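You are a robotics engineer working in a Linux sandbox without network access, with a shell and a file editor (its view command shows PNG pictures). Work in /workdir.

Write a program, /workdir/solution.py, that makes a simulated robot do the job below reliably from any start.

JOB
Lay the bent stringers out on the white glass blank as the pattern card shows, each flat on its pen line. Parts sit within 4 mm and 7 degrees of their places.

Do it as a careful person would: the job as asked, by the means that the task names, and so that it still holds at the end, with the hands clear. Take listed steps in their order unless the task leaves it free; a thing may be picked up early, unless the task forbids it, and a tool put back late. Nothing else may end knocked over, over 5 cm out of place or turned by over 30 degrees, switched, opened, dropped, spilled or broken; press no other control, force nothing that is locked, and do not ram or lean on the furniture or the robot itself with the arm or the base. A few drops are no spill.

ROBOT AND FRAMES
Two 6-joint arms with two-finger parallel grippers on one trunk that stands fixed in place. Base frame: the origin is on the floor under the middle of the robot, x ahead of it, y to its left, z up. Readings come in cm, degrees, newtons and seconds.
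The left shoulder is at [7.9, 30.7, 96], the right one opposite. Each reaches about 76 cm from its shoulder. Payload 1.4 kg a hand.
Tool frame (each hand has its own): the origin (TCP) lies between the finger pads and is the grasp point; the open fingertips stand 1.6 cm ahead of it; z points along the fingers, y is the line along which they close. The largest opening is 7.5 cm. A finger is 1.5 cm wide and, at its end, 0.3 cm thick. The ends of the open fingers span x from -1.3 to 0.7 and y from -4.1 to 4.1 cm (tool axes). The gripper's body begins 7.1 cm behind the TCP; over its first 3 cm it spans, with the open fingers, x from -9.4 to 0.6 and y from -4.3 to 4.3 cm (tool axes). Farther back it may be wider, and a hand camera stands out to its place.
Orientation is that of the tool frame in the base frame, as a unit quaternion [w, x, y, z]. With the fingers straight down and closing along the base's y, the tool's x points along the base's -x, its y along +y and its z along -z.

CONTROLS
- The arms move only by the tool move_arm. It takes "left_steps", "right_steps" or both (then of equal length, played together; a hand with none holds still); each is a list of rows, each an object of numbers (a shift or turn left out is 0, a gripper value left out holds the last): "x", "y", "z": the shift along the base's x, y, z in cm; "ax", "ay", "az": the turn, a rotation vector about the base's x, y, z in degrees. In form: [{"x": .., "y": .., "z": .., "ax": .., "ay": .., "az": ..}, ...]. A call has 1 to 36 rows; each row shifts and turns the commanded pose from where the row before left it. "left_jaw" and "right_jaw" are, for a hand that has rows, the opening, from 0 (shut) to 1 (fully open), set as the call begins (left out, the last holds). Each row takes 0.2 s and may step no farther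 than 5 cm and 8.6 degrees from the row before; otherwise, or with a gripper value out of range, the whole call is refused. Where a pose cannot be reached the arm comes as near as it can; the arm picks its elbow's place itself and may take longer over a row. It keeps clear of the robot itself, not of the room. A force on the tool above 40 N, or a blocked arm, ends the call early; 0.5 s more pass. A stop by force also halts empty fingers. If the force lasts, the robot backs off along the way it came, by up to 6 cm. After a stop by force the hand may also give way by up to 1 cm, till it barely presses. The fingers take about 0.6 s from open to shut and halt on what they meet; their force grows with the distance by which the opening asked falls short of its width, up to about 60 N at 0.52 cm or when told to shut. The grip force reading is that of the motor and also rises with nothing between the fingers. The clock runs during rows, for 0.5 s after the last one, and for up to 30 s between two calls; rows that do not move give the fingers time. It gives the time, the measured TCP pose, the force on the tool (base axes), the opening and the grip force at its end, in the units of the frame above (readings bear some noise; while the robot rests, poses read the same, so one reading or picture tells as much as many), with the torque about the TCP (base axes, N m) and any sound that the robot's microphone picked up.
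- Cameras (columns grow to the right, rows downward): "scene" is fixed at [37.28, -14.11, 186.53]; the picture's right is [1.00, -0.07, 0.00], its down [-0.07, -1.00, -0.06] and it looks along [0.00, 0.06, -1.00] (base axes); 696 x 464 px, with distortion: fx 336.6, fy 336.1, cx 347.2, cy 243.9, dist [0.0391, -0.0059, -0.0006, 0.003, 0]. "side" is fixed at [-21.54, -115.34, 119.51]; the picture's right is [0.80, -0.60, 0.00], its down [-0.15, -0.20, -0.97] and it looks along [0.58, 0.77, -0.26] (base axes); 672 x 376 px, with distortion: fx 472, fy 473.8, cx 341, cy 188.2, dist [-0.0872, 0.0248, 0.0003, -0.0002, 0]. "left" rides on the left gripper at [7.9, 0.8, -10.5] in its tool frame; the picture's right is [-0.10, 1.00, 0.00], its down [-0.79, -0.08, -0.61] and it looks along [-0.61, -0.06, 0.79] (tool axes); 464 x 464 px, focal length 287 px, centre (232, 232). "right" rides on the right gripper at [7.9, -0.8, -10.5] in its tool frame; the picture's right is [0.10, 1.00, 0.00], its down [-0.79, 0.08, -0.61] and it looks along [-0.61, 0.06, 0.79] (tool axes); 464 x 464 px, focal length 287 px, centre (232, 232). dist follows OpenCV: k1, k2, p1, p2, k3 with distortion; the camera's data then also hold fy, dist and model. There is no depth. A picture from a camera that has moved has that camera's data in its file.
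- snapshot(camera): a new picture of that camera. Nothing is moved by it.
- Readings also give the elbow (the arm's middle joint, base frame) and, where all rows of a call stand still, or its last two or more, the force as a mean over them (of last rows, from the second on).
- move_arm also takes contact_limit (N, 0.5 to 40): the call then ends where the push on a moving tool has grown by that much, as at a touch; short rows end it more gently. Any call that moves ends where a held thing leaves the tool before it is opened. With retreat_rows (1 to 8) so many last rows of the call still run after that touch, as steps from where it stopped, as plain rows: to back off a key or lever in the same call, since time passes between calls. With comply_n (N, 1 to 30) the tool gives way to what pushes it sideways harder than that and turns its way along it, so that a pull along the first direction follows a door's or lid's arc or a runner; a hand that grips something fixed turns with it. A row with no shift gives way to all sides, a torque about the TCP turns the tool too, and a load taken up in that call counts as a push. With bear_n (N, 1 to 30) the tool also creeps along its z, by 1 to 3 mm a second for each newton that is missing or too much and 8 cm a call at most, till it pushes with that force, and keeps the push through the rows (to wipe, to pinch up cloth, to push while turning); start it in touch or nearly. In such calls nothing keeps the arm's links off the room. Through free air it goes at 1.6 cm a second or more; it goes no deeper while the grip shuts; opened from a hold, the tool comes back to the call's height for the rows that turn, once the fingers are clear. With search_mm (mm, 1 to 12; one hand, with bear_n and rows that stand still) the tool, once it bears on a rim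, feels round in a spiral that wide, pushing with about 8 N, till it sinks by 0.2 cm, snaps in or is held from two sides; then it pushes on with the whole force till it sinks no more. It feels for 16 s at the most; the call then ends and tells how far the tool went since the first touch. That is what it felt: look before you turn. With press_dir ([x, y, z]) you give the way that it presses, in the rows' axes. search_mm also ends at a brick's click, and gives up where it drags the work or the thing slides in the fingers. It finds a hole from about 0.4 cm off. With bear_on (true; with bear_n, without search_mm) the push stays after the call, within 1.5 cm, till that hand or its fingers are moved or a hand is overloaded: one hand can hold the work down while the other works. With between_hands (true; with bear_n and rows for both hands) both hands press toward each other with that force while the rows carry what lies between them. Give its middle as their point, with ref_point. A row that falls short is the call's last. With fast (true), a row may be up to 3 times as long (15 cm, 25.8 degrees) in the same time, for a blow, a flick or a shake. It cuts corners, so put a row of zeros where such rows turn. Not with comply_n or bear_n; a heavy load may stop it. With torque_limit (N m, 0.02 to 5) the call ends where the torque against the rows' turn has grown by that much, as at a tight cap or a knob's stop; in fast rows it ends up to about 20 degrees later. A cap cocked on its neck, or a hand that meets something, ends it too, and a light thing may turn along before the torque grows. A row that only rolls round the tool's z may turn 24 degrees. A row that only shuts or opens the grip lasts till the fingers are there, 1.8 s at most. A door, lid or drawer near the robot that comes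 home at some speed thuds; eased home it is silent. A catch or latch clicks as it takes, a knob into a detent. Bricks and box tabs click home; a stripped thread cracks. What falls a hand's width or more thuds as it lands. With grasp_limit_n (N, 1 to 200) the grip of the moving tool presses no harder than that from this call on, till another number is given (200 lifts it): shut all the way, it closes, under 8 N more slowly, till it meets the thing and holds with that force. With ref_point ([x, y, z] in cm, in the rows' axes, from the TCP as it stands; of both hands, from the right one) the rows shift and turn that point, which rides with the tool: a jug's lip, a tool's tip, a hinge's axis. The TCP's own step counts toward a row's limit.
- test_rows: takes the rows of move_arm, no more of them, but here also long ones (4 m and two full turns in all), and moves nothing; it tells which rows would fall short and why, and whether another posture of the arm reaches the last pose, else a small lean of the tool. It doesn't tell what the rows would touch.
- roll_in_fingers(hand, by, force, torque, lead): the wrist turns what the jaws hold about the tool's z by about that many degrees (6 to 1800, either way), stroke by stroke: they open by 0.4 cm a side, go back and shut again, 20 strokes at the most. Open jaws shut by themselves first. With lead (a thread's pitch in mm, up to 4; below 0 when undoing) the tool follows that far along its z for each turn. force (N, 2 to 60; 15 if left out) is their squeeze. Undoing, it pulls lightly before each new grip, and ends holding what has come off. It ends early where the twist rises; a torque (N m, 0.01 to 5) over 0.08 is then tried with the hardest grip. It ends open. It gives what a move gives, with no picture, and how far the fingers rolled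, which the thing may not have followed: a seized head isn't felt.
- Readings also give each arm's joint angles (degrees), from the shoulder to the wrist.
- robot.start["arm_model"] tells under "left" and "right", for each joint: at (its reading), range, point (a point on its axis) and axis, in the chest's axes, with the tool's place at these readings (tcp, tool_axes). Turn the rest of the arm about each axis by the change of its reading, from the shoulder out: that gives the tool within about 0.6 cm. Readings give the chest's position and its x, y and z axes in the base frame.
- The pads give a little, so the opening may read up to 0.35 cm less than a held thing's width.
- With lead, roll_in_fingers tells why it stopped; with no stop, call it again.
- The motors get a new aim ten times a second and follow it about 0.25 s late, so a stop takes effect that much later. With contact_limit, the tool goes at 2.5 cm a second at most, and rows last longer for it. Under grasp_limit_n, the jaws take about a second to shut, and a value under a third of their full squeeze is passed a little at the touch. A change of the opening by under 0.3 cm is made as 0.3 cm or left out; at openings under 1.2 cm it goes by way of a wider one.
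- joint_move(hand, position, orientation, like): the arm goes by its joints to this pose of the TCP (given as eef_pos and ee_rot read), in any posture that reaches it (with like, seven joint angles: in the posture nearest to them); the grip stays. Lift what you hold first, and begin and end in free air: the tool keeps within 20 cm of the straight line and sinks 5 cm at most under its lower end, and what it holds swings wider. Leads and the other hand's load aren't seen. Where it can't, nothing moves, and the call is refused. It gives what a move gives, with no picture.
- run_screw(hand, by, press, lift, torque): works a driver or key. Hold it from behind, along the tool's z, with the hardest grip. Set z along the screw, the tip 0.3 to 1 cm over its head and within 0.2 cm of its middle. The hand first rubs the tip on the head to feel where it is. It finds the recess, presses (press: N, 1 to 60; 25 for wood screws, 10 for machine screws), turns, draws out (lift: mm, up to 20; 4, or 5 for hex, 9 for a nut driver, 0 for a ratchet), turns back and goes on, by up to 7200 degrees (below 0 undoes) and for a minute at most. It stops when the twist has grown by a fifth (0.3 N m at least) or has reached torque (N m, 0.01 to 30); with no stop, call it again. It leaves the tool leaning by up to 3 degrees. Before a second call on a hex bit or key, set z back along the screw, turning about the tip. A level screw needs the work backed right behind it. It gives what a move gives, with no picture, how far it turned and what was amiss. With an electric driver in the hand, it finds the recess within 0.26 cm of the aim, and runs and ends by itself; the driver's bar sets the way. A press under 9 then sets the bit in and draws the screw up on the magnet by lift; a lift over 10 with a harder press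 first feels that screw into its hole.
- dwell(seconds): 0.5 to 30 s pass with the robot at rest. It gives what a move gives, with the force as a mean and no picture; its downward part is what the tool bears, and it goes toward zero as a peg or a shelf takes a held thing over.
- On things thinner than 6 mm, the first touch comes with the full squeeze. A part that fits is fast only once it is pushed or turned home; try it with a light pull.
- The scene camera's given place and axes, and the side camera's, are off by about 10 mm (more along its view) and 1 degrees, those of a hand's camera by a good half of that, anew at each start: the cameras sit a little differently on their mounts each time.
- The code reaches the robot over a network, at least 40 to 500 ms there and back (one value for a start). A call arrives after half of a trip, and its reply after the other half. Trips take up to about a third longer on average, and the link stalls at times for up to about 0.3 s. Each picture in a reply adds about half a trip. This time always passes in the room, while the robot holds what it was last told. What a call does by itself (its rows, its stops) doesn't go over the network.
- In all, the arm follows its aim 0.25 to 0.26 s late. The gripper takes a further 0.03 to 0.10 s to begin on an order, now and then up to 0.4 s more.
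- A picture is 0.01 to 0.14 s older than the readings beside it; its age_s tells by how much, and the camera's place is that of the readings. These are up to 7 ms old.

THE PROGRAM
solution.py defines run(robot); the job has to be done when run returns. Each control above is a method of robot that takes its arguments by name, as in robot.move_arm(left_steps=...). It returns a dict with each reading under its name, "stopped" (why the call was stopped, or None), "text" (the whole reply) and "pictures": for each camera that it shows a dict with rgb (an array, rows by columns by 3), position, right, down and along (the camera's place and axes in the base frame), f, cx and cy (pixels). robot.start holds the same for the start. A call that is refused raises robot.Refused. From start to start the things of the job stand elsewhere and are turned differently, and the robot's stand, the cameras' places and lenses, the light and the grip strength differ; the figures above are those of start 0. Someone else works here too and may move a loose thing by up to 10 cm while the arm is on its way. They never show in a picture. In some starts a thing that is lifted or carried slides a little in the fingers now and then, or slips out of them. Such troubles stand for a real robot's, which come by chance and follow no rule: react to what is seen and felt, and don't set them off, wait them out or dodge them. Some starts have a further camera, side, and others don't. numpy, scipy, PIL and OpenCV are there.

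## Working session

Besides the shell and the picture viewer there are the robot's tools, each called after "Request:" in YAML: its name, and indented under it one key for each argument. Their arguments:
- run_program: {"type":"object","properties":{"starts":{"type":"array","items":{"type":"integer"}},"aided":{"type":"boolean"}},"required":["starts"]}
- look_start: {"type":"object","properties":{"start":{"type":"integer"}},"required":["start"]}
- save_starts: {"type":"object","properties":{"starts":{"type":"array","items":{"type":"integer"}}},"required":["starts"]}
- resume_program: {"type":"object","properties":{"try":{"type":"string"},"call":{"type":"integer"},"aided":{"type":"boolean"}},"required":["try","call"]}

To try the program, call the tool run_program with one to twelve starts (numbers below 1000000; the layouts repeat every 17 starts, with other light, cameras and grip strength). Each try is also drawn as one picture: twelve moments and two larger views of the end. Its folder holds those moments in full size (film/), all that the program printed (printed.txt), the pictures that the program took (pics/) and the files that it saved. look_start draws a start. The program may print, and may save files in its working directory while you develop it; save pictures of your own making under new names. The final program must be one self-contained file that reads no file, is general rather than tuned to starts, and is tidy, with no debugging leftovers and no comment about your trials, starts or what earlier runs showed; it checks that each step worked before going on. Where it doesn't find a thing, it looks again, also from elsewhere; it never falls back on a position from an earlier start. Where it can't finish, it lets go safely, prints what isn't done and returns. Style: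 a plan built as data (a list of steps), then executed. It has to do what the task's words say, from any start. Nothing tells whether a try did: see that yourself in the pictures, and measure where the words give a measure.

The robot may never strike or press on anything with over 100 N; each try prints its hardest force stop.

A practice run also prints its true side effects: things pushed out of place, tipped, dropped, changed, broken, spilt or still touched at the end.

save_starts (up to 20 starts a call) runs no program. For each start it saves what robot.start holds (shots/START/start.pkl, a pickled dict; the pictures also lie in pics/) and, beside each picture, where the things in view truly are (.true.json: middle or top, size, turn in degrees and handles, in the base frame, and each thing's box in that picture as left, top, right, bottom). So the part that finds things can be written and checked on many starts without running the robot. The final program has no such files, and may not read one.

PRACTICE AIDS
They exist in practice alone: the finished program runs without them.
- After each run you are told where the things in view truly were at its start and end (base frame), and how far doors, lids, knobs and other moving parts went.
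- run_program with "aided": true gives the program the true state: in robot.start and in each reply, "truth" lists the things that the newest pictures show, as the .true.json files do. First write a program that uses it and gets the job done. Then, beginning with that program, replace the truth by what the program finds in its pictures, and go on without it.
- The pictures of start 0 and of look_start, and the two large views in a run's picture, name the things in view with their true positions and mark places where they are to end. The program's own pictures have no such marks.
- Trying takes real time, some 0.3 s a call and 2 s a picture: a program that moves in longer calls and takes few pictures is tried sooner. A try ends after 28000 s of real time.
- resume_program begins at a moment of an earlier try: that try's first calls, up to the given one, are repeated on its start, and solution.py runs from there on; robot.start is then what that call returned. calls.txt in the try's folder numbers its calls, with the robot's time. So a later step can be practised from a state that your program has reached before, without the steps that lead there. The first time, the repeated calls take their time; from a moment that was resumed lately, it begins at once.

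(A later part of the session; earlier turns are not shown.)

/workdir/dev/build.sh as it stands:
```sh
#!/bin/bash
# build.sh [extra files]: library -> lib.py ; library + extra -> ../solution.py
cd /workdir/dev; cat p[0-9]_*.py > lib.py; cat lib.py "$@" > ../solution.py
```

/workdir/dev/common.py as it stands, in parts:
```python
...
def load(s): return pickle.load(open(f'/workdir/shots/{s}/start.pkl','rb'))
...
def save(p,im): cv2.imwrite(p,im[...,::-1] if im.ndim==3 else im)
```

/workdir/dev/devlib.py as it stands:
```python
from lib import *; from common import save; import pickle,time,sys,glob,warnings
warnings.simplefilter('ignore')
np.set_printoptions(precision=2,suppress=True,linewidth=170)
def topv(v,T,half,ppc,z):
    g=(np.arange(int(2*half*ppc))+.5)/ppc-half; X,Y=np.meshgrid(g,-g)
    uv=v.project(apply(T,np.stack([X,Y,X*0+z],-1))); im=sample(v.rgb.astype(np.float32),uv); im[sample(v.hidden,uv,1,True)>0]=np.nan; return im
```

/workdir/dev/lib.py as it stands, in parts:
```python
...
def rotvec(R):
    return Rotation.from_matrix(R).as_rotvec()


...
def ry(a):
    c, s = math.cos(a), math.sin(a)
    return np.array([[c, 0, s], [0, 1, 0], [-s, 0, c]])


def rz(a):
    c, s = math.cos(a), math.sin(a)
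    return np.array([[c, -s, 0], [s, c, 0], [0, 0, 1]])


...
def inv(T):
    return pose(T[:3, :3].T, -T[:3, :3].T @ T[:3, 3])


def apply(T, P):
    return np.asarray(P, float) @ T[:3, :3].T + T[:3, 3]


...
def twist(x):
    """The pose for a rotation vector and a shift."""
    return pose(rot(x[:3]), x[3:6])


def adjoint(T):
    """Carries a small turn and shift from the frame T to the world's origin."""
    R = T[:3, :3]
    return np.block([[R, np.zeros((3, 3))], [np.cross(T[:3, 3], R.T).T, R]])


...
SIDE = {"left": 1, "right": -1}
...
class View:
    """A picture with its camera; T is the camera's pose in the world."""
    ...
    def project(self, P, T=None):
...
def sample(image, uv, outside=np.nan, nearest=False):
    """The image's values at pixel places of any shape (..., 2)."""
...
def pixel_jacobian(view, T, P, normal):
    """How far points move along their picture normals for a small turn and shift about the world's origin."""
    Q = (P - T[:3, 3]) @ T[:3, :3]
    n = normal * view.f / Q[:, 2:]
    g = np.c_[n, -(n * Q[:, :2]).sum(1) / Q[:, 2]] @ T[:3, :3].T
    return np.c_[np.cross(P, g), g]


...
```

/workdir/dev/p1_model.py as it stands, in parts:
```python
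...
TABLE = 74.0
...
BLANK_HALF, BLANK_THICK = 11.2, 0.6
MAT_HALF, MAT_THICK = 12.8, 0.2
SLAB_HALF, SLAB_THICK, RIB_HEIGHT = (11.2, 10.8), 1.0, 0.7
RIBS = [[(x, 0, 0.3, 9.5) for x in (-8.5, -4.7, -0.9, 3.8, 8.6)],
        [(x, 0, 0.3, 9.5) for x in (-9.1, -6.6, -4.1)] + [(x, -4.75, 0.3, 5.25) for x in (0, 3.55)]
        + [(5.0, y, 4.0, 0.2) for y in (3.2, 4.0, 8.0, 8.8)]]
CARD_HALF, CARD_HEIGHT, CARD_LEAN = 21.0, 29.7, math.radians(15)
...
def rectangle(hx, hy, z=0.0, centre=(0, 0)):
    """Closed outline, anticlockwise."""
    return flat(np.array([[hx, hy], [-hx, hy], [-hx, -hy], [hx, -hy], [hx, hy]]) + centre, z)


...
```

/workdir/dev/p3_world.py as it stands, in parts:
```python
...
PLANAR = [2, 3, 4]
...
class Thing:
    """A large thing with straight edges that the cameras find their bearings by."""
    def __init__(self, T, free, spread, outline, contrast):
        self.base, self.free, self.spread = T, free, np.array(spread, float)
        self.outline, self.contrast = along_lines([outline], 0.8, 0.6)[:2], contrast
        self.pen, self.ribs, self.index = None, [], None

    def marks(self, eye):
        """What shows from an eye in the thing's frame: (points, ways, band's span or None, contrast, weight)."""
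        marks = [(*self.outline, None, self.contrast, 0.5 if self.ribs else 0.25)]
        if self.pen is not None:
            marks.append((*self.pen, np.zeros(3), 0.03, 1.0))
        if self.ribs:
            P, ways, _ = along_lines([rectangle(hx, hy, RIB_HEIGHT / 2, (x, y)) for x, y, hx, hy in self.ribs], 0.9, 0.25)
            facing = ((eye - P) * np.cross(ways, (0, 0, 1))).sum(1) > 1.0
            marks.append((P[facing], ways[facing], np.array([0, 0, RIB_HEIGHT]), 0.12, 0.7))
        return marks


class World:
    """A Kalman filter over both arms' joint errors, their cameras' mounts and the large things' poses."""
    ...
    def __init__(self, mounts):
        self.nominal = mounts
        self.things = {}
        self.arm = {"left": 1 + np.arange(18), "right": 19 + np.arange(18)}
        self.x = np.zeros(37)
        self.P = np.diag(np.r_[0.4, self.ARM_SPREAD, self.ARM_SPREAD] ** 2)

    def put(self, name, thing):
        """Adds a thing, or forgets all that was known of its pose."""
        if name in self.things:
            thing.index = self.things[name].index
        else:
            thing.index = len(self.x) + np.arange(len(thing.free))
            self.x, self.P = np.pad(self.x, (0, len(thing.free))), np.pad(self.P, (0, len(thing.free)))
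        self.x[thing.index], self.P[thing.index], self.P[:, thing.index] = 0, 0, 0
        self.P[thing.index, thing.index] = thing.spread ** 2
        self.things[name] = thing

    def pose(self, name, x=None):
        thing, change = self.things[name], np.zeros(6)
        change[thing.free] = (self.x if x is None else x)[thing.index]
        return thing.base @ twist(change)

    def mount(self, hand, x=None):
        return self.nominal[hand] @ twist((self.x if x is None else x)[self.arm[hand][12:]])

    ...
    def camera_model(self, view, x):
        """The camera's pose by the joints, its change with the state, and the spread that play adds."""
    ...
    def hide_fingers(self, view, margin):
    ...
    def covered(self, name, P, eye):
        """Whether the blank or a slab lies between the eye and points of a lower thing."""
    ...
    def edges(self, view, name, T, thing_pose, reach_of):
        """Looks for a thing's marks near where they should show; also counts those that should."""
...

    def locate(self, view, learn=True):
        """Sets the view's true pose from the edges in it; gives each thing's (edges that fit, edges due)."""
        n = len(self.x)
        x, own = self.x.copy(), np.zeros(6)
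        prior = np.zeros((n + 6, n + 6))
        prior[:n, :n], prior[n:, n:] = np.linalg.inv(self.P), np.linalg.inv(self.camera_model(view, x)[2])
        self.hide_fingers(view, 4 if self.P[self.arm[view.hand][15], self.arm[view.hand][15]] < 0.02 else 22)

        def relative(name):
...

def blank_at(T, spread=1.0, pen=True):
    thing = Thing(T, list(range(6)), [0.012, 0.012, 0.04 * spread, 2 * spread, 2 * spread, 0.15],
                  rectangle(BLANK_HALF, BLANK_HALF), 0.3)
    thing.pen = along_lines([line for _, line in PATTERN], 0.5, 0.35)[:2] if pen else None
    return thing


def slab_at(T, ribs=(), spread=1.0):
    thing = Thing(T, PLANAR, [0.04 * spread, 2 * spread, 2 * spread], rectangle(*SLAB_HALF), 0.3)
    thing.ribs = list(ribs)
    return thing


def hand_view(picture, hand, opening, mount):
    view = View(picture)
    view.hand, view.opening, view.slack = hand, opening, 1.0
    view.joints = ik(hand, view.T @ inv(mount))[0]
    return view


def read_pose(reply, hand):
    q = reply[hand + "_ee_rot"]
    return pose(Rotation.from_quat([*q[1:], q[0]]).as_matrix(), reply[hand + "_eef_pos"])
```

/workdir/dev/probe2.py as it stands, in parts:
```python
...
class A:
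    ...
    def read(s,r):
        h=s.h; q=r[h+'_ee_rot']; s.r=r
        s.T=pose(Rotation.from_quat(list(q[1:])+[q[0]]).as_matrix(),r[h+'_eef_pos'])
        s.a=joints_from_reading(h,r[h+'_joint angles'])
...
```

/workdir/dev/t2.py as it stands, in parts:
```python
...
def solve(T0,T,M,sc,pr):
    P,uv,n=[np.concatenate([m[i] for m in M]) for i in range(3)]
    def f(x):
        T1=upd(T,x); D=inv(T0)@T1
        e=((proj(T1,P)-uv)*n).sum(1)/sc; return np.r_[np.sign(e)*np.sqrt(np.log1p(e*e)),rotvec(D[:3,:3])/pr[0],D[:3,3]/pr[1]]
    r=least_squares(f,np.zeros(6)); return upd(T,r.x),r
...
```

View /tmp/a.png

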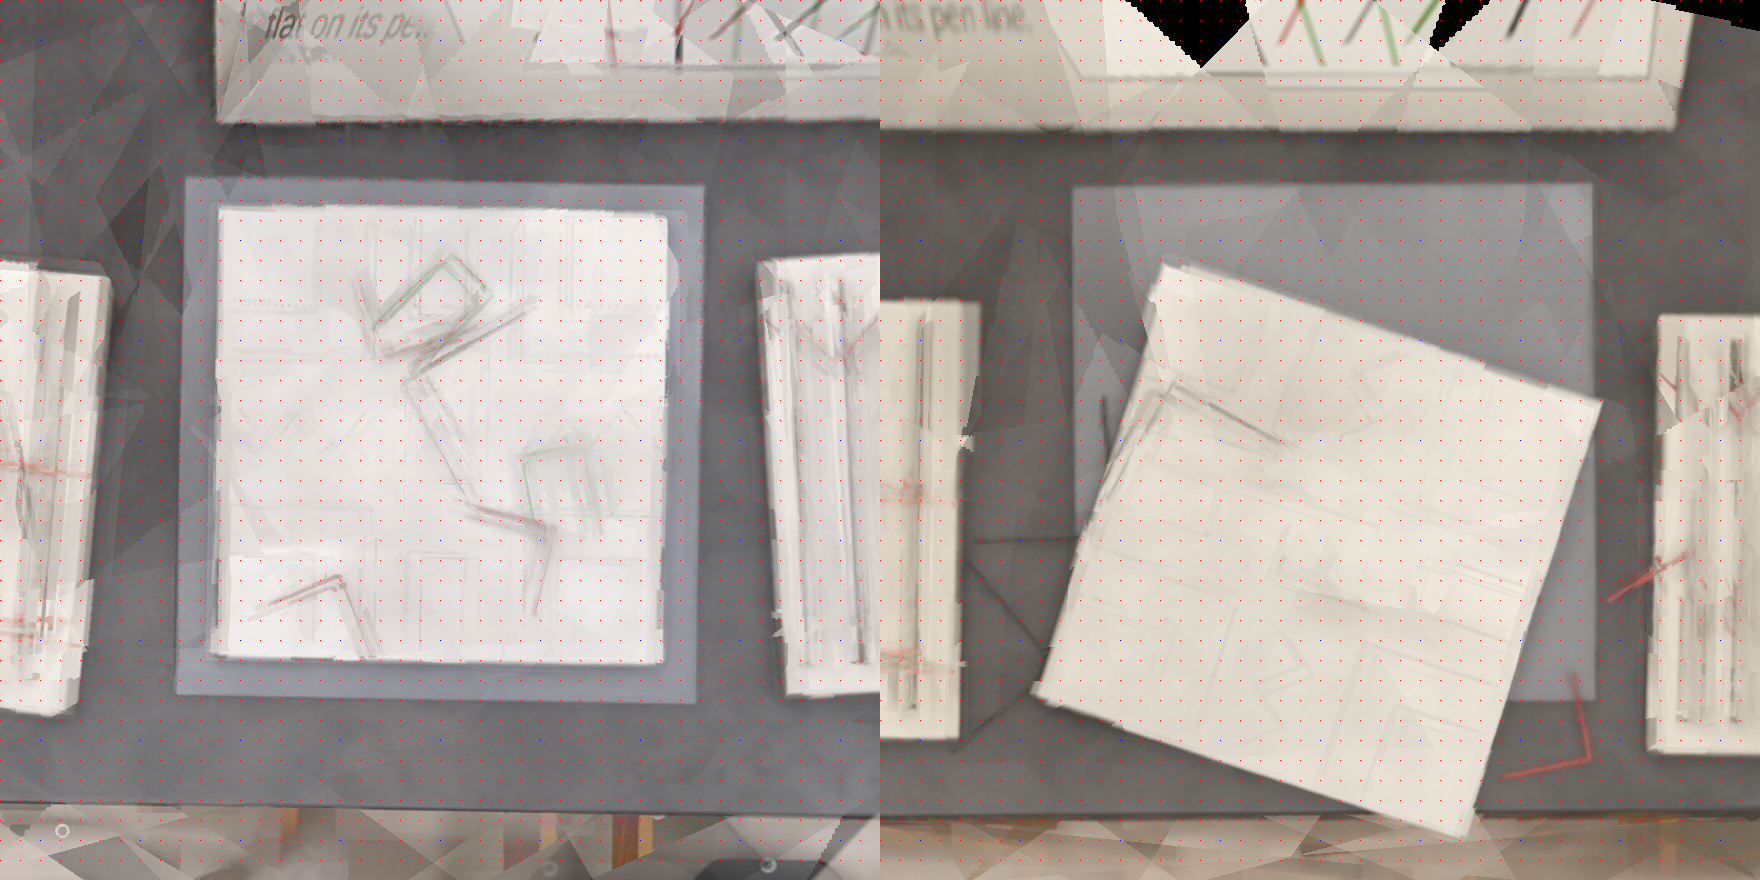

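```bash
cd /workdir/dev; python3 - <<'E'
s=open('p1_model.py').read()
s=s.replace('MAT_HALF, MAT_THICK = 12.8, 0.2','MAT_HALF, MAT_THICK = 13.0, 0.2').replace('(0, 3.55)','(0, 3.6)').replace('(3.2, 4.0, 8.0, 8.8)','(3.18, 3.98, 7.98, 8.78)')
open('p1_model.py','w').write(s)
s=open('p3_world.py').read()
i=s.index('    def locate(self'); j=s.index('def blank_at')
s=s[:i]+'''    def equations(self, view, x, own, seen, narrowing):
        """The normal equations of one view over the state and the view's own small error."""
        n = len(x)
        T, A, play = self.camera_model(view, x)
        T = T @ twist(own)
        H, g, fit = np.zeros((n + 6, n + 6)), np.zeros(n + 6), {}
        H[n:, n:] = np.linalg.inv(play)
        g[n:] = H[n:, n:] @ own
        for name, (E, due) in seen.items():
            P = apply(self.pose(name, x), E[:, :3])
            r = ((view.project(P, T) - E[:, 3:5]) * E[:, 5:7]).sum(1)
            w = E[:, 7] ** 2 / (1 + (r / np.maximum(E[:, 8] / narrowing, 0.6)) ** 2) ** 2
            J, G = pixel_jacobian(view, T, P, E[:, 5:7]), self.relative(name, x, T, A)
            H += G.T @ (J.T @ (J * w[:, None])) @ G
            g += G.T @ (J.T @ (w * r))
            fit[name] = int((abs(r) < 1.2).sum()), due
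        return H, g, fit

    def relative(self, name, x, T, A):
        """How a thing moves against the camera when the state and the view's own error change."""
        G = -np.hstack([A, adjoint(T)])
        G[:, self.things[name].index] += adjoint(self.pose(name, x))[:, self.things[name].free]
        return G

    def locate(self, view, learn=True):
        """Sets the view's true pose from the edges in it; gives each thing's (edges that fit, edges due)."""
        n = len(self.x)
        x, own = self.x.copy(), np.zeros(6)
        prior = np.pad(np.linalg.inv(self.P), (0, 6))
        self.hide_fingers(view, 3 if view.hand in self.tips else 22)
        spread = np.linalg.inv(prior + self.equations(view, x, own, {}, 1)[0])
        for _ in range(8):
            T, A, _ = self.camera_model(view, x)
            T, seen = T @ twist(own), {}
            for name in self.things:
                G = self.relative(name, x, T, A)
                C = G @ spread @ G.T
                seen[name] = self.edges(view, name, T, self.pose(name, x),
                                        lambda J: np.clip(2.5 * np.sqrt(((J @ C) * J).sum(1)), 2.5, 60))
            for narrowing in (2, 4, 6):
                H, g, fit = self.equations(view, x, own, seen, narrowing)
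                step = np.linalg.solve(H + prior, -g - prior[:, :n] @ (x - self.x))
                x, own = x + step[:n], own + step[n:]
            settled = np.linalg.inv(H + prior)
            if all(len(E) == 0 or np.percentile(E[:, 8], 75) < 3 for E, _ in seen.values()):
                break
            spread = 0.2 * spread + settled
        view.T, view.seen, view.own = self.camera_model(view, x)[0] @ twist(own), seen, own
        if learn:
            self.x, self.P = x, settled[:n, :n]
        return fit

    def adjust(self, views):
        """Solves for the whole state anew from the edges of located views and the fingertips."""
        n = len(self.x)
        for _ in range(3):
            H = np.diag(self.spread ** -2.0)
            g = H @ self.x
            for hand, (view, uv) in self.tips.items():
                T, P = self.mount(hand), np.repeat(apex_points(view.opening), 2, 0)
                normals = np.tile(np.eye(2), (2, 1))
                J = np.zeros((4, n))
                J[:, self.arm[hand][12:]] = -pixel_jacobian(view, T, P, normals) @ adjoint(T) / 0.15
                H += J.T @ J
                g += J.T @ (view.project(P[::2], T) - uv).ravel() / 0.15
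            parts = []
            for view in views:
                Hv, gv, _ = self.equations(view, self.x, view.own, view.seen, 6)
                K = np.linalg.solve(Hv[n:, n:], np.c_[Hv[n:, :n], gv[n:]])
                H += Hv[:n, :n] - Hv[:n, n:] @ K[:, :n]
                g += gv[:n] - Hv[:n, n:] @ K[:, n]
                parts.append(K)
            step = np.linalg.solve(H, -g)
            self.x, self.P = self.x + step, np.linalg.inv(H)
            for view, K in zip(views, parts):
                view.own = view.own - K[:, n] - K[:, :n] @ step
        for view in views:
            view.T = self.camera_model(view, self.x)[0] @ twist(view.own)

    def measure_tips(self, views):
        """Finds both fingertips in one hand's views with open jaws, against the brightest ground there is."""
        tips = []
        for u, v in views[0].project(apex_points(views[0].opening), self.mount(views[0].hand)).astype(int):
            crops = [view.rgb[v - 30:v + 30, u - 30:u + 30].astype(np.float32).mean(2) for view in views]
            crops.sort(key=lambda crop: -np.percentile(crop[:35], 30))
            tip = finger_apex(np.median(crops[:3], 0))
            if tip is None:
                return False
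            tips.append(tip + (u - 30, v - 30))
        if not 125 < np.linalg.norm(tips[0] - tips[1]) < 185:
            return False
        self.tips[views[0].hand] = views[0], np.array(tips)
        return True

    def search(self, name, views, guesses):
        """Of several poses for a thing, the one whose outline shows best, and how well (0 to 1)."""
        local, ways = self.things[name].outline
        local, out = local[::2], np.cross(ways[::2], self.things[name].facing)
        P = np.array([apply(T, local) for T in guesses])
        out = np.array([out @ T[:3, :3].T for T in guesses])
        total, count = np.zeros(P.shape[:2]), np.zeros(P.shape[:2])
        for view in views:
            inner, outer = view.project(P - 0.6 * out), view.project(P + 0.6 * out)
            step = sample(view.log, inner) - sample(view.log, outer)
            step[(sample(view.hidden, inner, 1, True) > 0) | (sample(view.hidden, outer, 1, True) > 0)] = np.nan
            step[self.covered(name, P.reshape(-1, 3), view.T[:3, 3]).reshape(step.shape)] = np.nan
            total += np.nan_to_num(np.clip(step / self.things[name].contrast / 2, -0.3, 1))
            count += np.isfinite(step)
        scores = (total / (count + 0.5)).mean(1)
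        return guesses[scores.argmax()], scores.max()


def apex_points(opening):
    """The front corners of the fingertips, as the camera sees them."""
    return np.array([[0.55, s * (opening / 2 + 0.13), 1.55] for s in (1, -1)])


def finger_apex(grey):
    """The top of the dark finger that stands up into a small picture."""
    ground, dark = np.median(grey[:12]), np.percentile(grey, 3)
    if ground < 2.2 * dark + 15:
        return None
    solid = cv2.morphologyEx((grey < (ground + dark) / 2).astype(np.uint8), cv2.MORPH_OPEN, np.ones((4, 4), np.uint8))
    count, labels = cv2.connectedComponents(solid)
    if count < 2 or not labels[-1].any():
        return None
    rows, columns = np.nonzero(labels == np.bincount(labels[-1][labels[-1] > 0]).argmax())
    v, u = rows.min(), round(columns[rows == rows.min()].mean())
    if v < 6 or v > len(grey) - 8 or not 8 < u < grey.shape[1] - 9:
        return None
    patch = grey[v - 5:v + 5, u - 7:u + 8]
    ground = np.median(patch[:2])
    cover = np.clip((ground - patch) / (ground - dark) * 1.2 - 0.1, 0, 1)
    widths = np.maximum.accumulate(cover.sum(1))
    top = np.interp(2.0, widths + 1e-6 * np.arange(10), np.arange(10))
    weights = cover * np.clip(1.5 - abs(np.arange(10) - top - 1.0), 0, 1)[:, None]
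    return np.array([u - 7 + weights.sum(0) @ np.arange(15) / weights.sum(), v - 5 + top])


'''+s[j:]
s=s.replace('''        self.x = np.zeros(37)
        self.P = np.diag(np.r_[0.4, self.ARM_SPREAD, self.ARM_SPREAD] ** 2)''','''        self.tips = {}
        self.spread = np.r_[0.4, self.ARM_SPREAD, self.ARM_SPREAD]
        self.x, self.P = np.zeros(37), np.diag(self.spread ** 2)''')
s=s.replace('''            self.x, self.P = np.pad(self.x, (0, len(thing.free))), np.pad(self.P, (0, len(thing.free)))
''','''            self.x, self.P, self.spread = (np.pad(a, (0, len(thing.free))) for a in (self.x, self.P, self.spread))
''')
s=s.replace('''        self.P[thing.index, thing.index] = thing.spread ** 2
''','''        self.P[thing.index, thing.index], self.spread[thing.index] = thing.spread ** 2, thing.spread
''')
s=s.replace('''        self.pen, self.ribs, self.index = None, [], None''','''        self.pen, self.ribs, self.index, self.facing = None, [], None, np.array([0, 0, 1.0])''')
s=s.replace('''def hand_view(''','''def mat_at(T):
    return Thing(T, PLANAR, [0.02, 0.4, 0.4], rectangle(MAT_HALF, MAT_HALF), 0.1)


def card_at(T):
    """The card's frame lies in the middle of its foot, with x away from the robot."""
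    rim = np.array([[0, CARD_HALF, 9], [0, CARD_HALF, 0.1], [0, -CARD_HALF, 0.1], [0, -CARD_HALF, 9]])
    thing = Thing(T, PLANAR, [0.02, 0.5, 0.5], rim @ ry(CARD_LEAN).T, 0.3)
    thing.facing = -ry(CARD_LEAN)[:, 0]
    return thing


def hand_view(''')
s=s.replace("self.outline, None, self.contrast, 0.5 if self.ribs else 0.25)","self.outline, None, self.contrast, 0.5 if self.ribs else 0.2)")
open('p3_world.py','w').write(s)
E
cat >> p3_world.py <<'E'


def planar(x, y, turn, z):
    return pose(rz(turn), (x, y, z))


def best_marks(world, name, views, options):
    """Of several things that may lie there, the one whose marks the views bear out best."""
    def merit(thing):
        world.things[name] = thing
        counts = [world.edges(view, name, view.T, thing.base, lambda J: np.full(len(J), 2.5)) for view in views]
        return sum(len(E) - 0.3 * due for E, due in counts)

    before = world.things[name]
    best = max(options, key=merit)
    world.things[name] = before
    return best


def refine_search(world, name, views, centre, reach, z, turns):
    """Searches for a thing round centre (x, y), first coarsely and then finely."""
    turn, score = 0.0, 0.0
    for step in (1.0, 0.25):
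        guesses = [planar(centre[0] + dx, centre[1] + dy, turn + t, z) for t in turns
                   for dx in np.arange(-reach[0], reach[0] + 0.01, step)
                   for dy in np.arange(-reach[1], reach[1] + 0.01, step)]
        T, score = world.search(name, views, guesses)
        centre, turn, reach, turns = T[:2, 3], math.atan2(T[1, 0], T[0, 0]), (1, 1), np.radians([-1.5, -0.7, 0, 0.7, 1.5])
    return T, score


def build_world(world, views):
    """Turns the rough outlines into the full model: pen lines, ribs, mat and card, and both arms' errors."""
    for hand in SIDE:
        world.measure_tips([view for view in views if view.hand == hand and view.opening > 7])
    for view in views:
        world.locate(view, learn=False)
    world.adjust(views)
    options = {"blank": [blank_at(world.pose("blank") @ pose(rz(q * np.pi / 2)), 0.15) for q in range(2)]}
    for name in SIDE:
        options[name] = [slab_at(world.pose(name) @ pose(rz(q * np.pi / 2)), ribs, 0.15)
                         for ribs in RIBS for q in range(4)]
    for name, things in options.items():
        near = sorted(views, key=lambda view: -len(view.seen[name][0]))[:4]
        thing = best_marks(world, name, near, things)
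        if name == "blank":
            thing.base = planar(*thing.base[:2, 3], math.atan2(thing.base[1, 0], thing.base[0, 0]), TABLE + 0.85)
        world.put(name, thing)
    middle = (world.pose("left")[:2, 3] + world.pose("right")[:2, 3]) / 2
    near = sorted(views, key=lambda view: -len(view.seen["blank"][0]))[:6]
    for name, make, centre, reach, z in (("mat", mat_at, middle, (8, 8), TABLE + MAT_THICK),
                                         ("card", card_at, middle + (17, 0), (7, 16), TABLE)):
        world.put(name, make(planar(*centre, 0, z)))
        T, score = refine_search(world, name, near, centre, reach, z, np.radians([-5, -2.5, 0, 2.5, 5]))
        if score > 0.12:
            world.put(name, make(T))
        else:
            del world.things[name]
    for learn in (True, False):
        for view in views:
            world.locate(view, learn)
        world.adjust(views)
E
./build.sh; cat >> devlib.py <<'E'
def survey_world(L):
    mounts={h:inv(read_pose(L['start'],h))@View(L['start']['pictures'][h]).T for h in SIDE}
    W=World(mounts); l,b,r=L['layout']
    W.put('blank',blank_at(planar(b[0],b[1],b[2]-np.pi/2,74.85),pen=False))
    for n,q in (('left',l),('right',r)): W.put(n,slab_at(planar(q[0],q[1],q[2]-np.pi/2,75)))
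    V=[hand_view(e['pic'],e['h'],e['w'],mounts[e['h']]) for e in L['views']]
    for v in V: W.locate(v)
    build_world(W,V)
    return W,V
E
cat > t7.py <<'E'
from devlib import *
ims=[]
for s in (3,10,15):
    L=pickle.load(open(f'../runs/005_start{s}/log.pkl','rb')); t=time.time()
    W,V=survey_world(L); print('time',time.time()-t,W.x[0])
    for n in W.things: T=W.pose(n); print(' ',n,T[:3,3],np.degrees(rotvec(T[:3,:3])),len(W.things[n].ribs),end='')
    print()
    for h in SIDE: e=W.x[W.arm[h]]; print('  ',h,np.degrees(e[:12]),np.degrees(e[12:15]),e[15:],W.tips[h][1].ravel(),(W.tips[h][0].project(apex_points(7.49),W.mount(h))-W.tips[h][1]).ravel())
    print('  own',np.std([v.own for v in V],0)*[57,57,57,1,1,1])
    for v in (V[0],V[16]):
        im=v.rgb.copy(); im[cv2.morphologyEx(v.hidden,cv2.MORPH_GRADIENT,np.ones((2,2)))>0]=(0,255,0)
        for n,(E,_) in v.seen.items():
            for u in E[:,3:5]: im[int(round(u[1])),int(round(u[0]))]=(255,0,255)
        ims.append(im)
save('/tmp/a.png',np.vstack([np.hstack(ims[:3]),np.hstack(ims[3:])]))
E
python3 t7.py
```

```text
time 6.751943826675415 0.09155278871627678
  blank [ 42.63 -13.05  74.85] [ -0.24   0.27 -90.9 ] 0  left [40.43 15.38 75.  ] [ -0.  -0. -95.] 5  right [ 41.05 -40.55  75.  ] [  0.     0.   -86.71] 9  mat [ 42.65 -13.05  74.2 ] [ 0.    0.   -0.85] 0  card [ 58.6  -22.62  74.  ] [0.   0.   0.57] 0
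   left [-0.59 -1.25  0.39  0.05 -0.67  0.49  0.    0.09  0.06  0.29  0.14  0.  ] [-0.21  0.56 -0.42] [-0.26 -0.76  0.25] [313.81 210.9  152.91 222.58] [-0.07  0.02  0.07  0.01]
   right [-1.85 -0.55  0.39  2.37  1.92 -0.48  0.    0.04  0.02 -0.06  0.06 -0.  ] [-0.38  0.2  -0.23] [-0.25  0.54 -0.8 ] [311.29 197.56 161.67 184.04] [ 0.01 -0.02  0.01  0.02]
  own [0.17 0.16 0.1  0.06 0.05 0.06]
time 6.116784334182739 0.11663264315525484
  blank [ 43.08 -11.29  75.02] [  0.51  -0.33 -18.04] 0  left [44.84 17.61 75.  ] [ -0.    -0.   -91.12] 5  right [ 43.73 -39.3   75.  ] [ -0.    -0.   -91.23] 9  mat [ 48.74 -12.22  74.2 ] [0.   0.   0.44] 0  card [ 64.5  -10.95  74.  ] [ 0.    0.   -0.11] 0
   left [ 0.3   0.04 -0.41  0.4   0.21  0.44  0.    0.02  0.    0.32  0.09  0.  ] [ 0.56 -0.7   0.13] [-0.08  0.13 -0.64] [313.39 195.32 161.96 208.64] [-0.11  0.02  0.12 -0.01]
   right [ 0.45 -0.84  0.21 -1.32 -0.42 -1.01  0.    0.05  0.01 -0.05 -0.07 -0.  ] [ 0.06 -0.01  0.81] [ 0.29  0.34 -0.3 ] [302.77 201.1  147.33 190.31] [-0.11  0.    0.12  0.01]
  own [0.1  0.11 0.08 0.04 0.02 0.05]
time 5.845473527908325 0.21031332805397218
  blank [ 28.29 -16.43  74.9 ] [ -0.5    0.49 -90.97] 0  left [30.6 15.1 75. ] [  0.     0.   -76.67] 5  right [ 30.73 -50.44  75.  ] [ -0.    -0.   -93.99] 9  mat [ 33.1  -17.27  74.2 ] [0.   0.   0.78] 0  card [ 49.9  -17.84  74.  ] [0.   0.   2.04] 0
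   left [ 1.59 -0.8   0.61  1.09 -2.9  -2.21  0.    0.08  0.04  0.21 -0.17  0.  ] [-0.22 -0.65  0.31] [ 0.53 -0.23 -0.2 ] [302.48 199.64 147.54 213.18] [-0.05  0.02  0.07  0.02]
   right [ 0.61 -0.39 -0.07  0.23 -0.95 -1.74  0.    0.03  0.03  0.19 -0.03 -0.  ] [0.22 0.31 0.3 ] [-0.33  0.27 -0.23] [312.89 203.42 157.74 190.69] [-0.01 -0.01  0.01  0.02]
  own [0.16 0.17 0.13 0.04 0.04 0.06]
```

View /tmp/a.png

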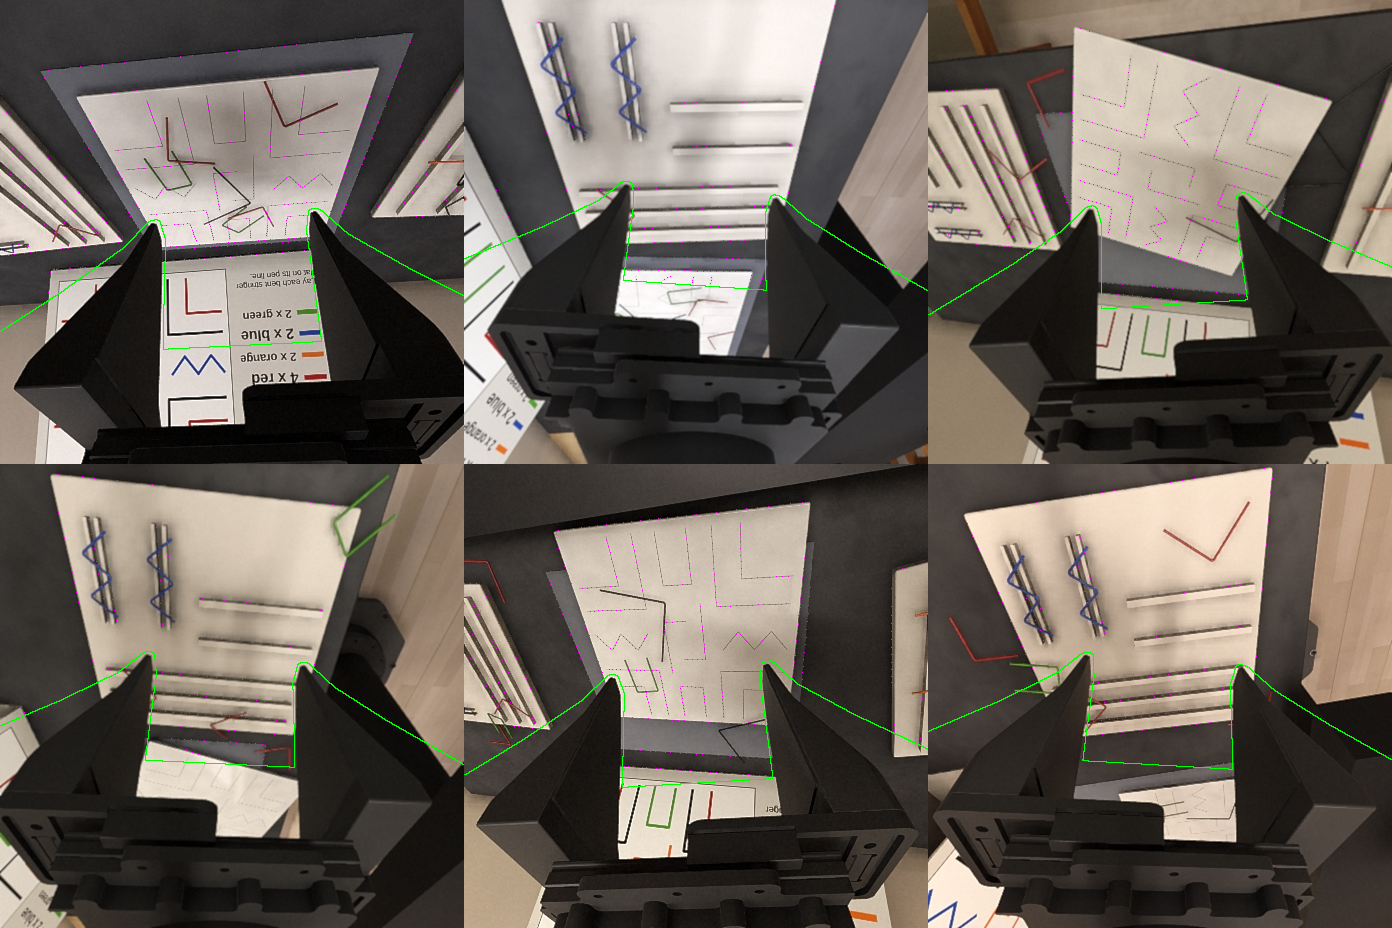

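```bash
cd /workdir/dev; ls -la; cat build.sh; cat p0_kin.py p1_model.py
```

```text
total 700
drwxr-xr-x 2 agent agent   4096 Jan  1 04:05 .
drwxr-xr-x 7 agent agent   4096 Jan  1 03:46 ..
-rw-r--r-- 1 agent agent 279549 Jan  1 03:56 004_start10.pkl
-rw-r--r-- 1 agent agent 279546 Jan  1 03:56 004_start6.pkl
-rwxr-xr-x 1 agent agent    168 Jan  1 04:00 build.sh
-rw-r--r-- 1 agent agent   1088 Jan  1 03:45 common.py
-rw-r--r-- 1 agent agent    876 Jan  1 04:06 devlib.py
-rw-r--r-- 1 agent agent   1044 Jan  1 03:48 kin0.py
-rw-r--r-- 1 agent agent  34990 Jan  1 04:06 lib.py
-rw-r--r-- 1 agent agent   4101 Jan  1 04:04 p0_kin.py
-rw-r--r-- 1 agent agent   2084 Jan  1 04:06 p1_model.py
-rw-r--r-- 1 agent agent   7074 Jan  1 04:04 p2_view.py
-rw-r--r-- 1 agent agent  19103 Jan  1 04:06 p3_world.py
-rw-r--r-- 1 agent agent   2628 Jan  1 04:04 p5_arm.py
-rw-r--r-- 1 agent agent   2906 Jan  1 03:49 probe1.py
-rw-r--r-- 1 agent agent   2542 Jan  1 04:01 probe2.py
-rw-r--r-- 1 agent agent    809 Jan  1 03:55 t1.py
-rw-r--r-- 1 agent agent   4410 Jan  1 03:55 t2.py
-rw-r--r-- 1 agent agent   2194 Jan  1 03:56 t3.py
-rw-r--r-- 1 agent agent   1509 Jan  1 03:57 t4.py
-rw-r--r-- 1 agent agent    417 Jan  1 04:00 t5.py
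-rw-r--r-- 1 agent agent   1485 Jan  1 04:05 t6.py
-rw-r--r-- 1 agent agent    911 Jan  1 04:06 t7.py
#!/bin/bash
# build.sh [extra files]: library -> lib.py ; library + extra -> ../solution.py
cd /workdir/dev; cat p[0-9]_*.py > lib.py; cat lib.py "$@" > ../solution.py
import itertools
import math
import numpy as np
import cv2
from scipy.spatial.transform import Rotation

# ---------------------------------------------------------------- geometry


def rot(v):
    return cv2.Rodrigues(np.asarray(v, float))[0]


def rotvec(R):
    return Rotation.from_matrix(R).as_rotvec()


def rx(a):
    c, s = math.cos(a), math.sin(a)
    return np.array([[1, 0, 0], [0, c, -s], [0, s, c]])


def ry(a):
    c, s = math.cos(a), math.sin(a)
    return np.array([[c, 0, s], [0, 1, 0], [-s, 0, c]])


def rz(a):
    c, s = math.cos(a), math.sin(a)
    return np.array([[c, -s, 0], [s, c, 0], [0, 0, 1]])


def pose(R=None, p=(0, 0, 0)):
    T = np.eye(4)
    if R is not None:
        T[:3, :3] = R
    T[:3, 3] = p
    return T


def inv(T):
    return pose(T[:3, :3].T, -T[:3, :3].T @ T[:3, 3])


def apply(T, P):
    return np.asarray(P, float) @ T[:3, :3].T + T[:3, 3]


def shifted(T, d):
    return pose(T[:3, :3], T[:3, 3] + np.asarray(d, float))


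def twist(x):
    """The pose for a rotation vector and a shift."""
    return pose(rot(x[:3]), x[3:6])


def adjoint(T):
    """Carries a small turn and shift from the frame T to the world's origin."""
    R = T[:3, :3]
    return np.block([[R, np.zeros((3, 3))], [np.cross(T[:3, 3], R.T).T, R]])


def unit(v):
    return np.asarray(v, float) / (np.linalg.norm(v) + 1e-12)


def units(V):
    return V / (np.linalg.norm(V, axis=-1, keepdims=True) + 1e-12)


def wrap(a):
    return (a + np.pi) % (2 * np.pi) - np.pi


# -------------------------------------------------------------- kinematics

DOWN = np.diag([-1.0, 1.0, -1.0])
SIDE = {"left": 1, "right": -1}
UPPER, FORE, FORE_UP, WRIST, HAND, CRANK = 26.4, 24.5, 6.0, 7.4, 16.63, 4.4
LIMITS = {hand: np.radians([yaw, (-88, 118), (-88, 85), (-178, -2), (-88, 88), (-118, 118)])
          for hand, yaw in (("left", (-173, 148)), ("right", (-148, 173)))}


def links(hand, a):
    """Points on the six joint axes, the axes, and the tool's pose."""
    p0 = np.array([6.0, 30.0 * SIDE[hand], 96.0])
    R0 = rz(a[0])
    p1 = p0 + 2.0 * R0[:, 0]
    p2 = p1 + UPPER * (R0 @ ry(a[1]))[:, 2]
    p3 = p2 + R0 @ ry(a[1] + a[2]) @ (FORE, 0, FORE_UP)
    R3 = R0 @ ry(a[1] + a[2] + a[3])
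    p4 = p3 - WRIST * R3[:, 2]
    R5 = R3 @ rx(a[4]) @ rz(a[5])
    tool = pose(R5 @ DOWN, p4 + R5 @ (-CRANK, 0, -HAND))
    return (np.array([p0, p1, p2, p3, p4, p4]),
            np.array([R0[:, 2], R0[:, 1], R0[:, 1], R0[:, 1], R3[:, 0], R5[:, 2]]), tool)


def fk(hand, a):
    return links(hand, a)[2]


def ik(hand, T):
    """Joint angles for a tool pose, and how far (radians) they stay from the nearest limit."""
    R5 = T[:3, :3] @ DOWN
    w = T[:3, 3] + R5 @ (CRANK, 0, HAND) - (6.0, 30.0 * SIDE[hand], 96.0)
    yaw = math.atan2(w[1], w[0])
    M = rz(-yaw) @ R5
    side = -math.asin(max(-1.0, min(1.0, M[1, 2])))
    pitch = math.atan2(M[0, 2], M[2, 2])
    roll = math.atan2(M[1, 0], M[1, 1])
    r = math.hypot(w[0], w[1]) - 2.0 + WRIST * math.sin(pitch)
    z = w[2] + WRIST * math.cos(pitch)
    fore = math.hypot(FORE, FORE_UP)
    beyond = math.hypot(r, z) - (UPPER + fore - 0.001)
    d = max(math.hypot(r, z) - max(beyond, 0), 3.0)
    shoulder = math.atan2(r, z) - math.acos((UPPER ** 2 + d * d - fore ** 2) / (2 * UPPER * d))
    slope = math.atan2(z - UPPER * math.cos(shoulder), r - UPPER * math.sin(shoulder))
    elbow = math.atan2(FORE_UP, FORE) - slope - shoulder
    a = np.array([yaw, shoulder, elbow, pitch - shoulder - elbow, side, roll])
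    limits = LIMITS[hand]
    return a, min((a - limits[:, 0]).min(), (limits[:, 1] - a).min(), -0.08 * beyond)


def gravity_torques(points, axes, tool):
    """The torque (N m) that the arm's own weight puts on each joint."""
    places = np.array([(points[1] + points[2]) / 2, (points[2] + points[3]) / 2, (points[3] + points[4]) / 2,
                       apply(tool, (-CRANK, 0, -15)), apply(tool, (-3.5, 0, -9))])
    arms = places[None] - points[:, None]
    turning = arms[..., 0] * axes[:, 1:2] - arms[..., 1] * axes[:, 0:1]
    return np.triu(turning * (1.47, 0.98, 0.47, 0.4, 0.7), -1).sum(1) * 0.0981


# ------------------------------------------------- the things of the job

TABLE = 74.0
ROD = 0.1
BLANK_HALF, BLANK_THICK = 11.2, 0.6
MAT_HALF, MAT_THICK = 13.0, 0.2
SLAB_HALF, SLAB_THICK, RIB_HEIGHT = (11.2, 10.8), 1.0, 0.7
RIBS = [[(x, 0, 0.3, 9.5) for x in (-8.5, -4.7, -0.9, 3.8, 8.6)],
        [(x, 0, 0.3, 9.5) for x in (-9.1, -6.6, -4.1)] + [(x, -4.75, 0.3, 5.25) for x in (0, 3.6)]
        + [(5.0, y, 4.0, 0.2) for y in (3.18, 3.98, 7.98, 8.78)]]
CARD_HALF, CARD_HEIGHT, CARD_LEAN = 21.0, 29.7, math.radians(15)


def flat(points, z=0.0):
    points = np.asarray(points, float)
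    return np.c_[points, np.full(len(points), z)]


def rectangle(hx, hy, z=0.0, centre=(0, 0)):
    """Closed outline, anticlockwise."""
    return flat(np.array([[hx, hy], [-hx, hy], [-hx, -hy], [hx, -hy], [hx, hy]]) + centre, z)


def pen_lines():
    """The pattern of the card in the blank's frame: (kind, polyline)."""
    lines = []
    for quarter in range(4):
        turn = rz(quarter * np.pi / 2)
        for kind, c in (("black", 3.6), ("red", 6.0)):
            lines.append((kind, flat([[10.4, c], [c, c], [c, 10.4]]) @ turn.T))
    for s in (1, -1):
        lines.append(("green", s * flat([[-1.4, 10.4], [-1.4, 5.8], [1.4, 5.8], [1.4, 10.4]])))
        lines.append(("orange", s * flat([[-2, -4], [-2, 2.2], [0.4, 2.2]])))
        lines.append(("blue", s * flat([[-10.4, 1], [-8.8, -1], [-7.2, 1], [-5.6, -1], [-4, 1]])))
    return lines


PATTERN = pen_lines()


def along_lines(lines, step, margin):
    """Evenly spaced points on polylines, with their directions and the number of their leg."""
    points, ways, legs = [], [], []
    for line in lines:
        for a, b in zip(line, line[1:]):
            length = np.linalg.norm(b - a)
            t = np.linspace(margin, length - margin, max(2, round((length - 2 * margin) / step) + 1))
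            points.append(a + t[:, None] * unit(b - a))
            ways.append(np.tile(unit(b - a), (len(t), 1)))
            legs.append(np.full(len(t), len(legs)))
    return np.vstack(points), np.vstack(ways), np.concatenate(legs)
```

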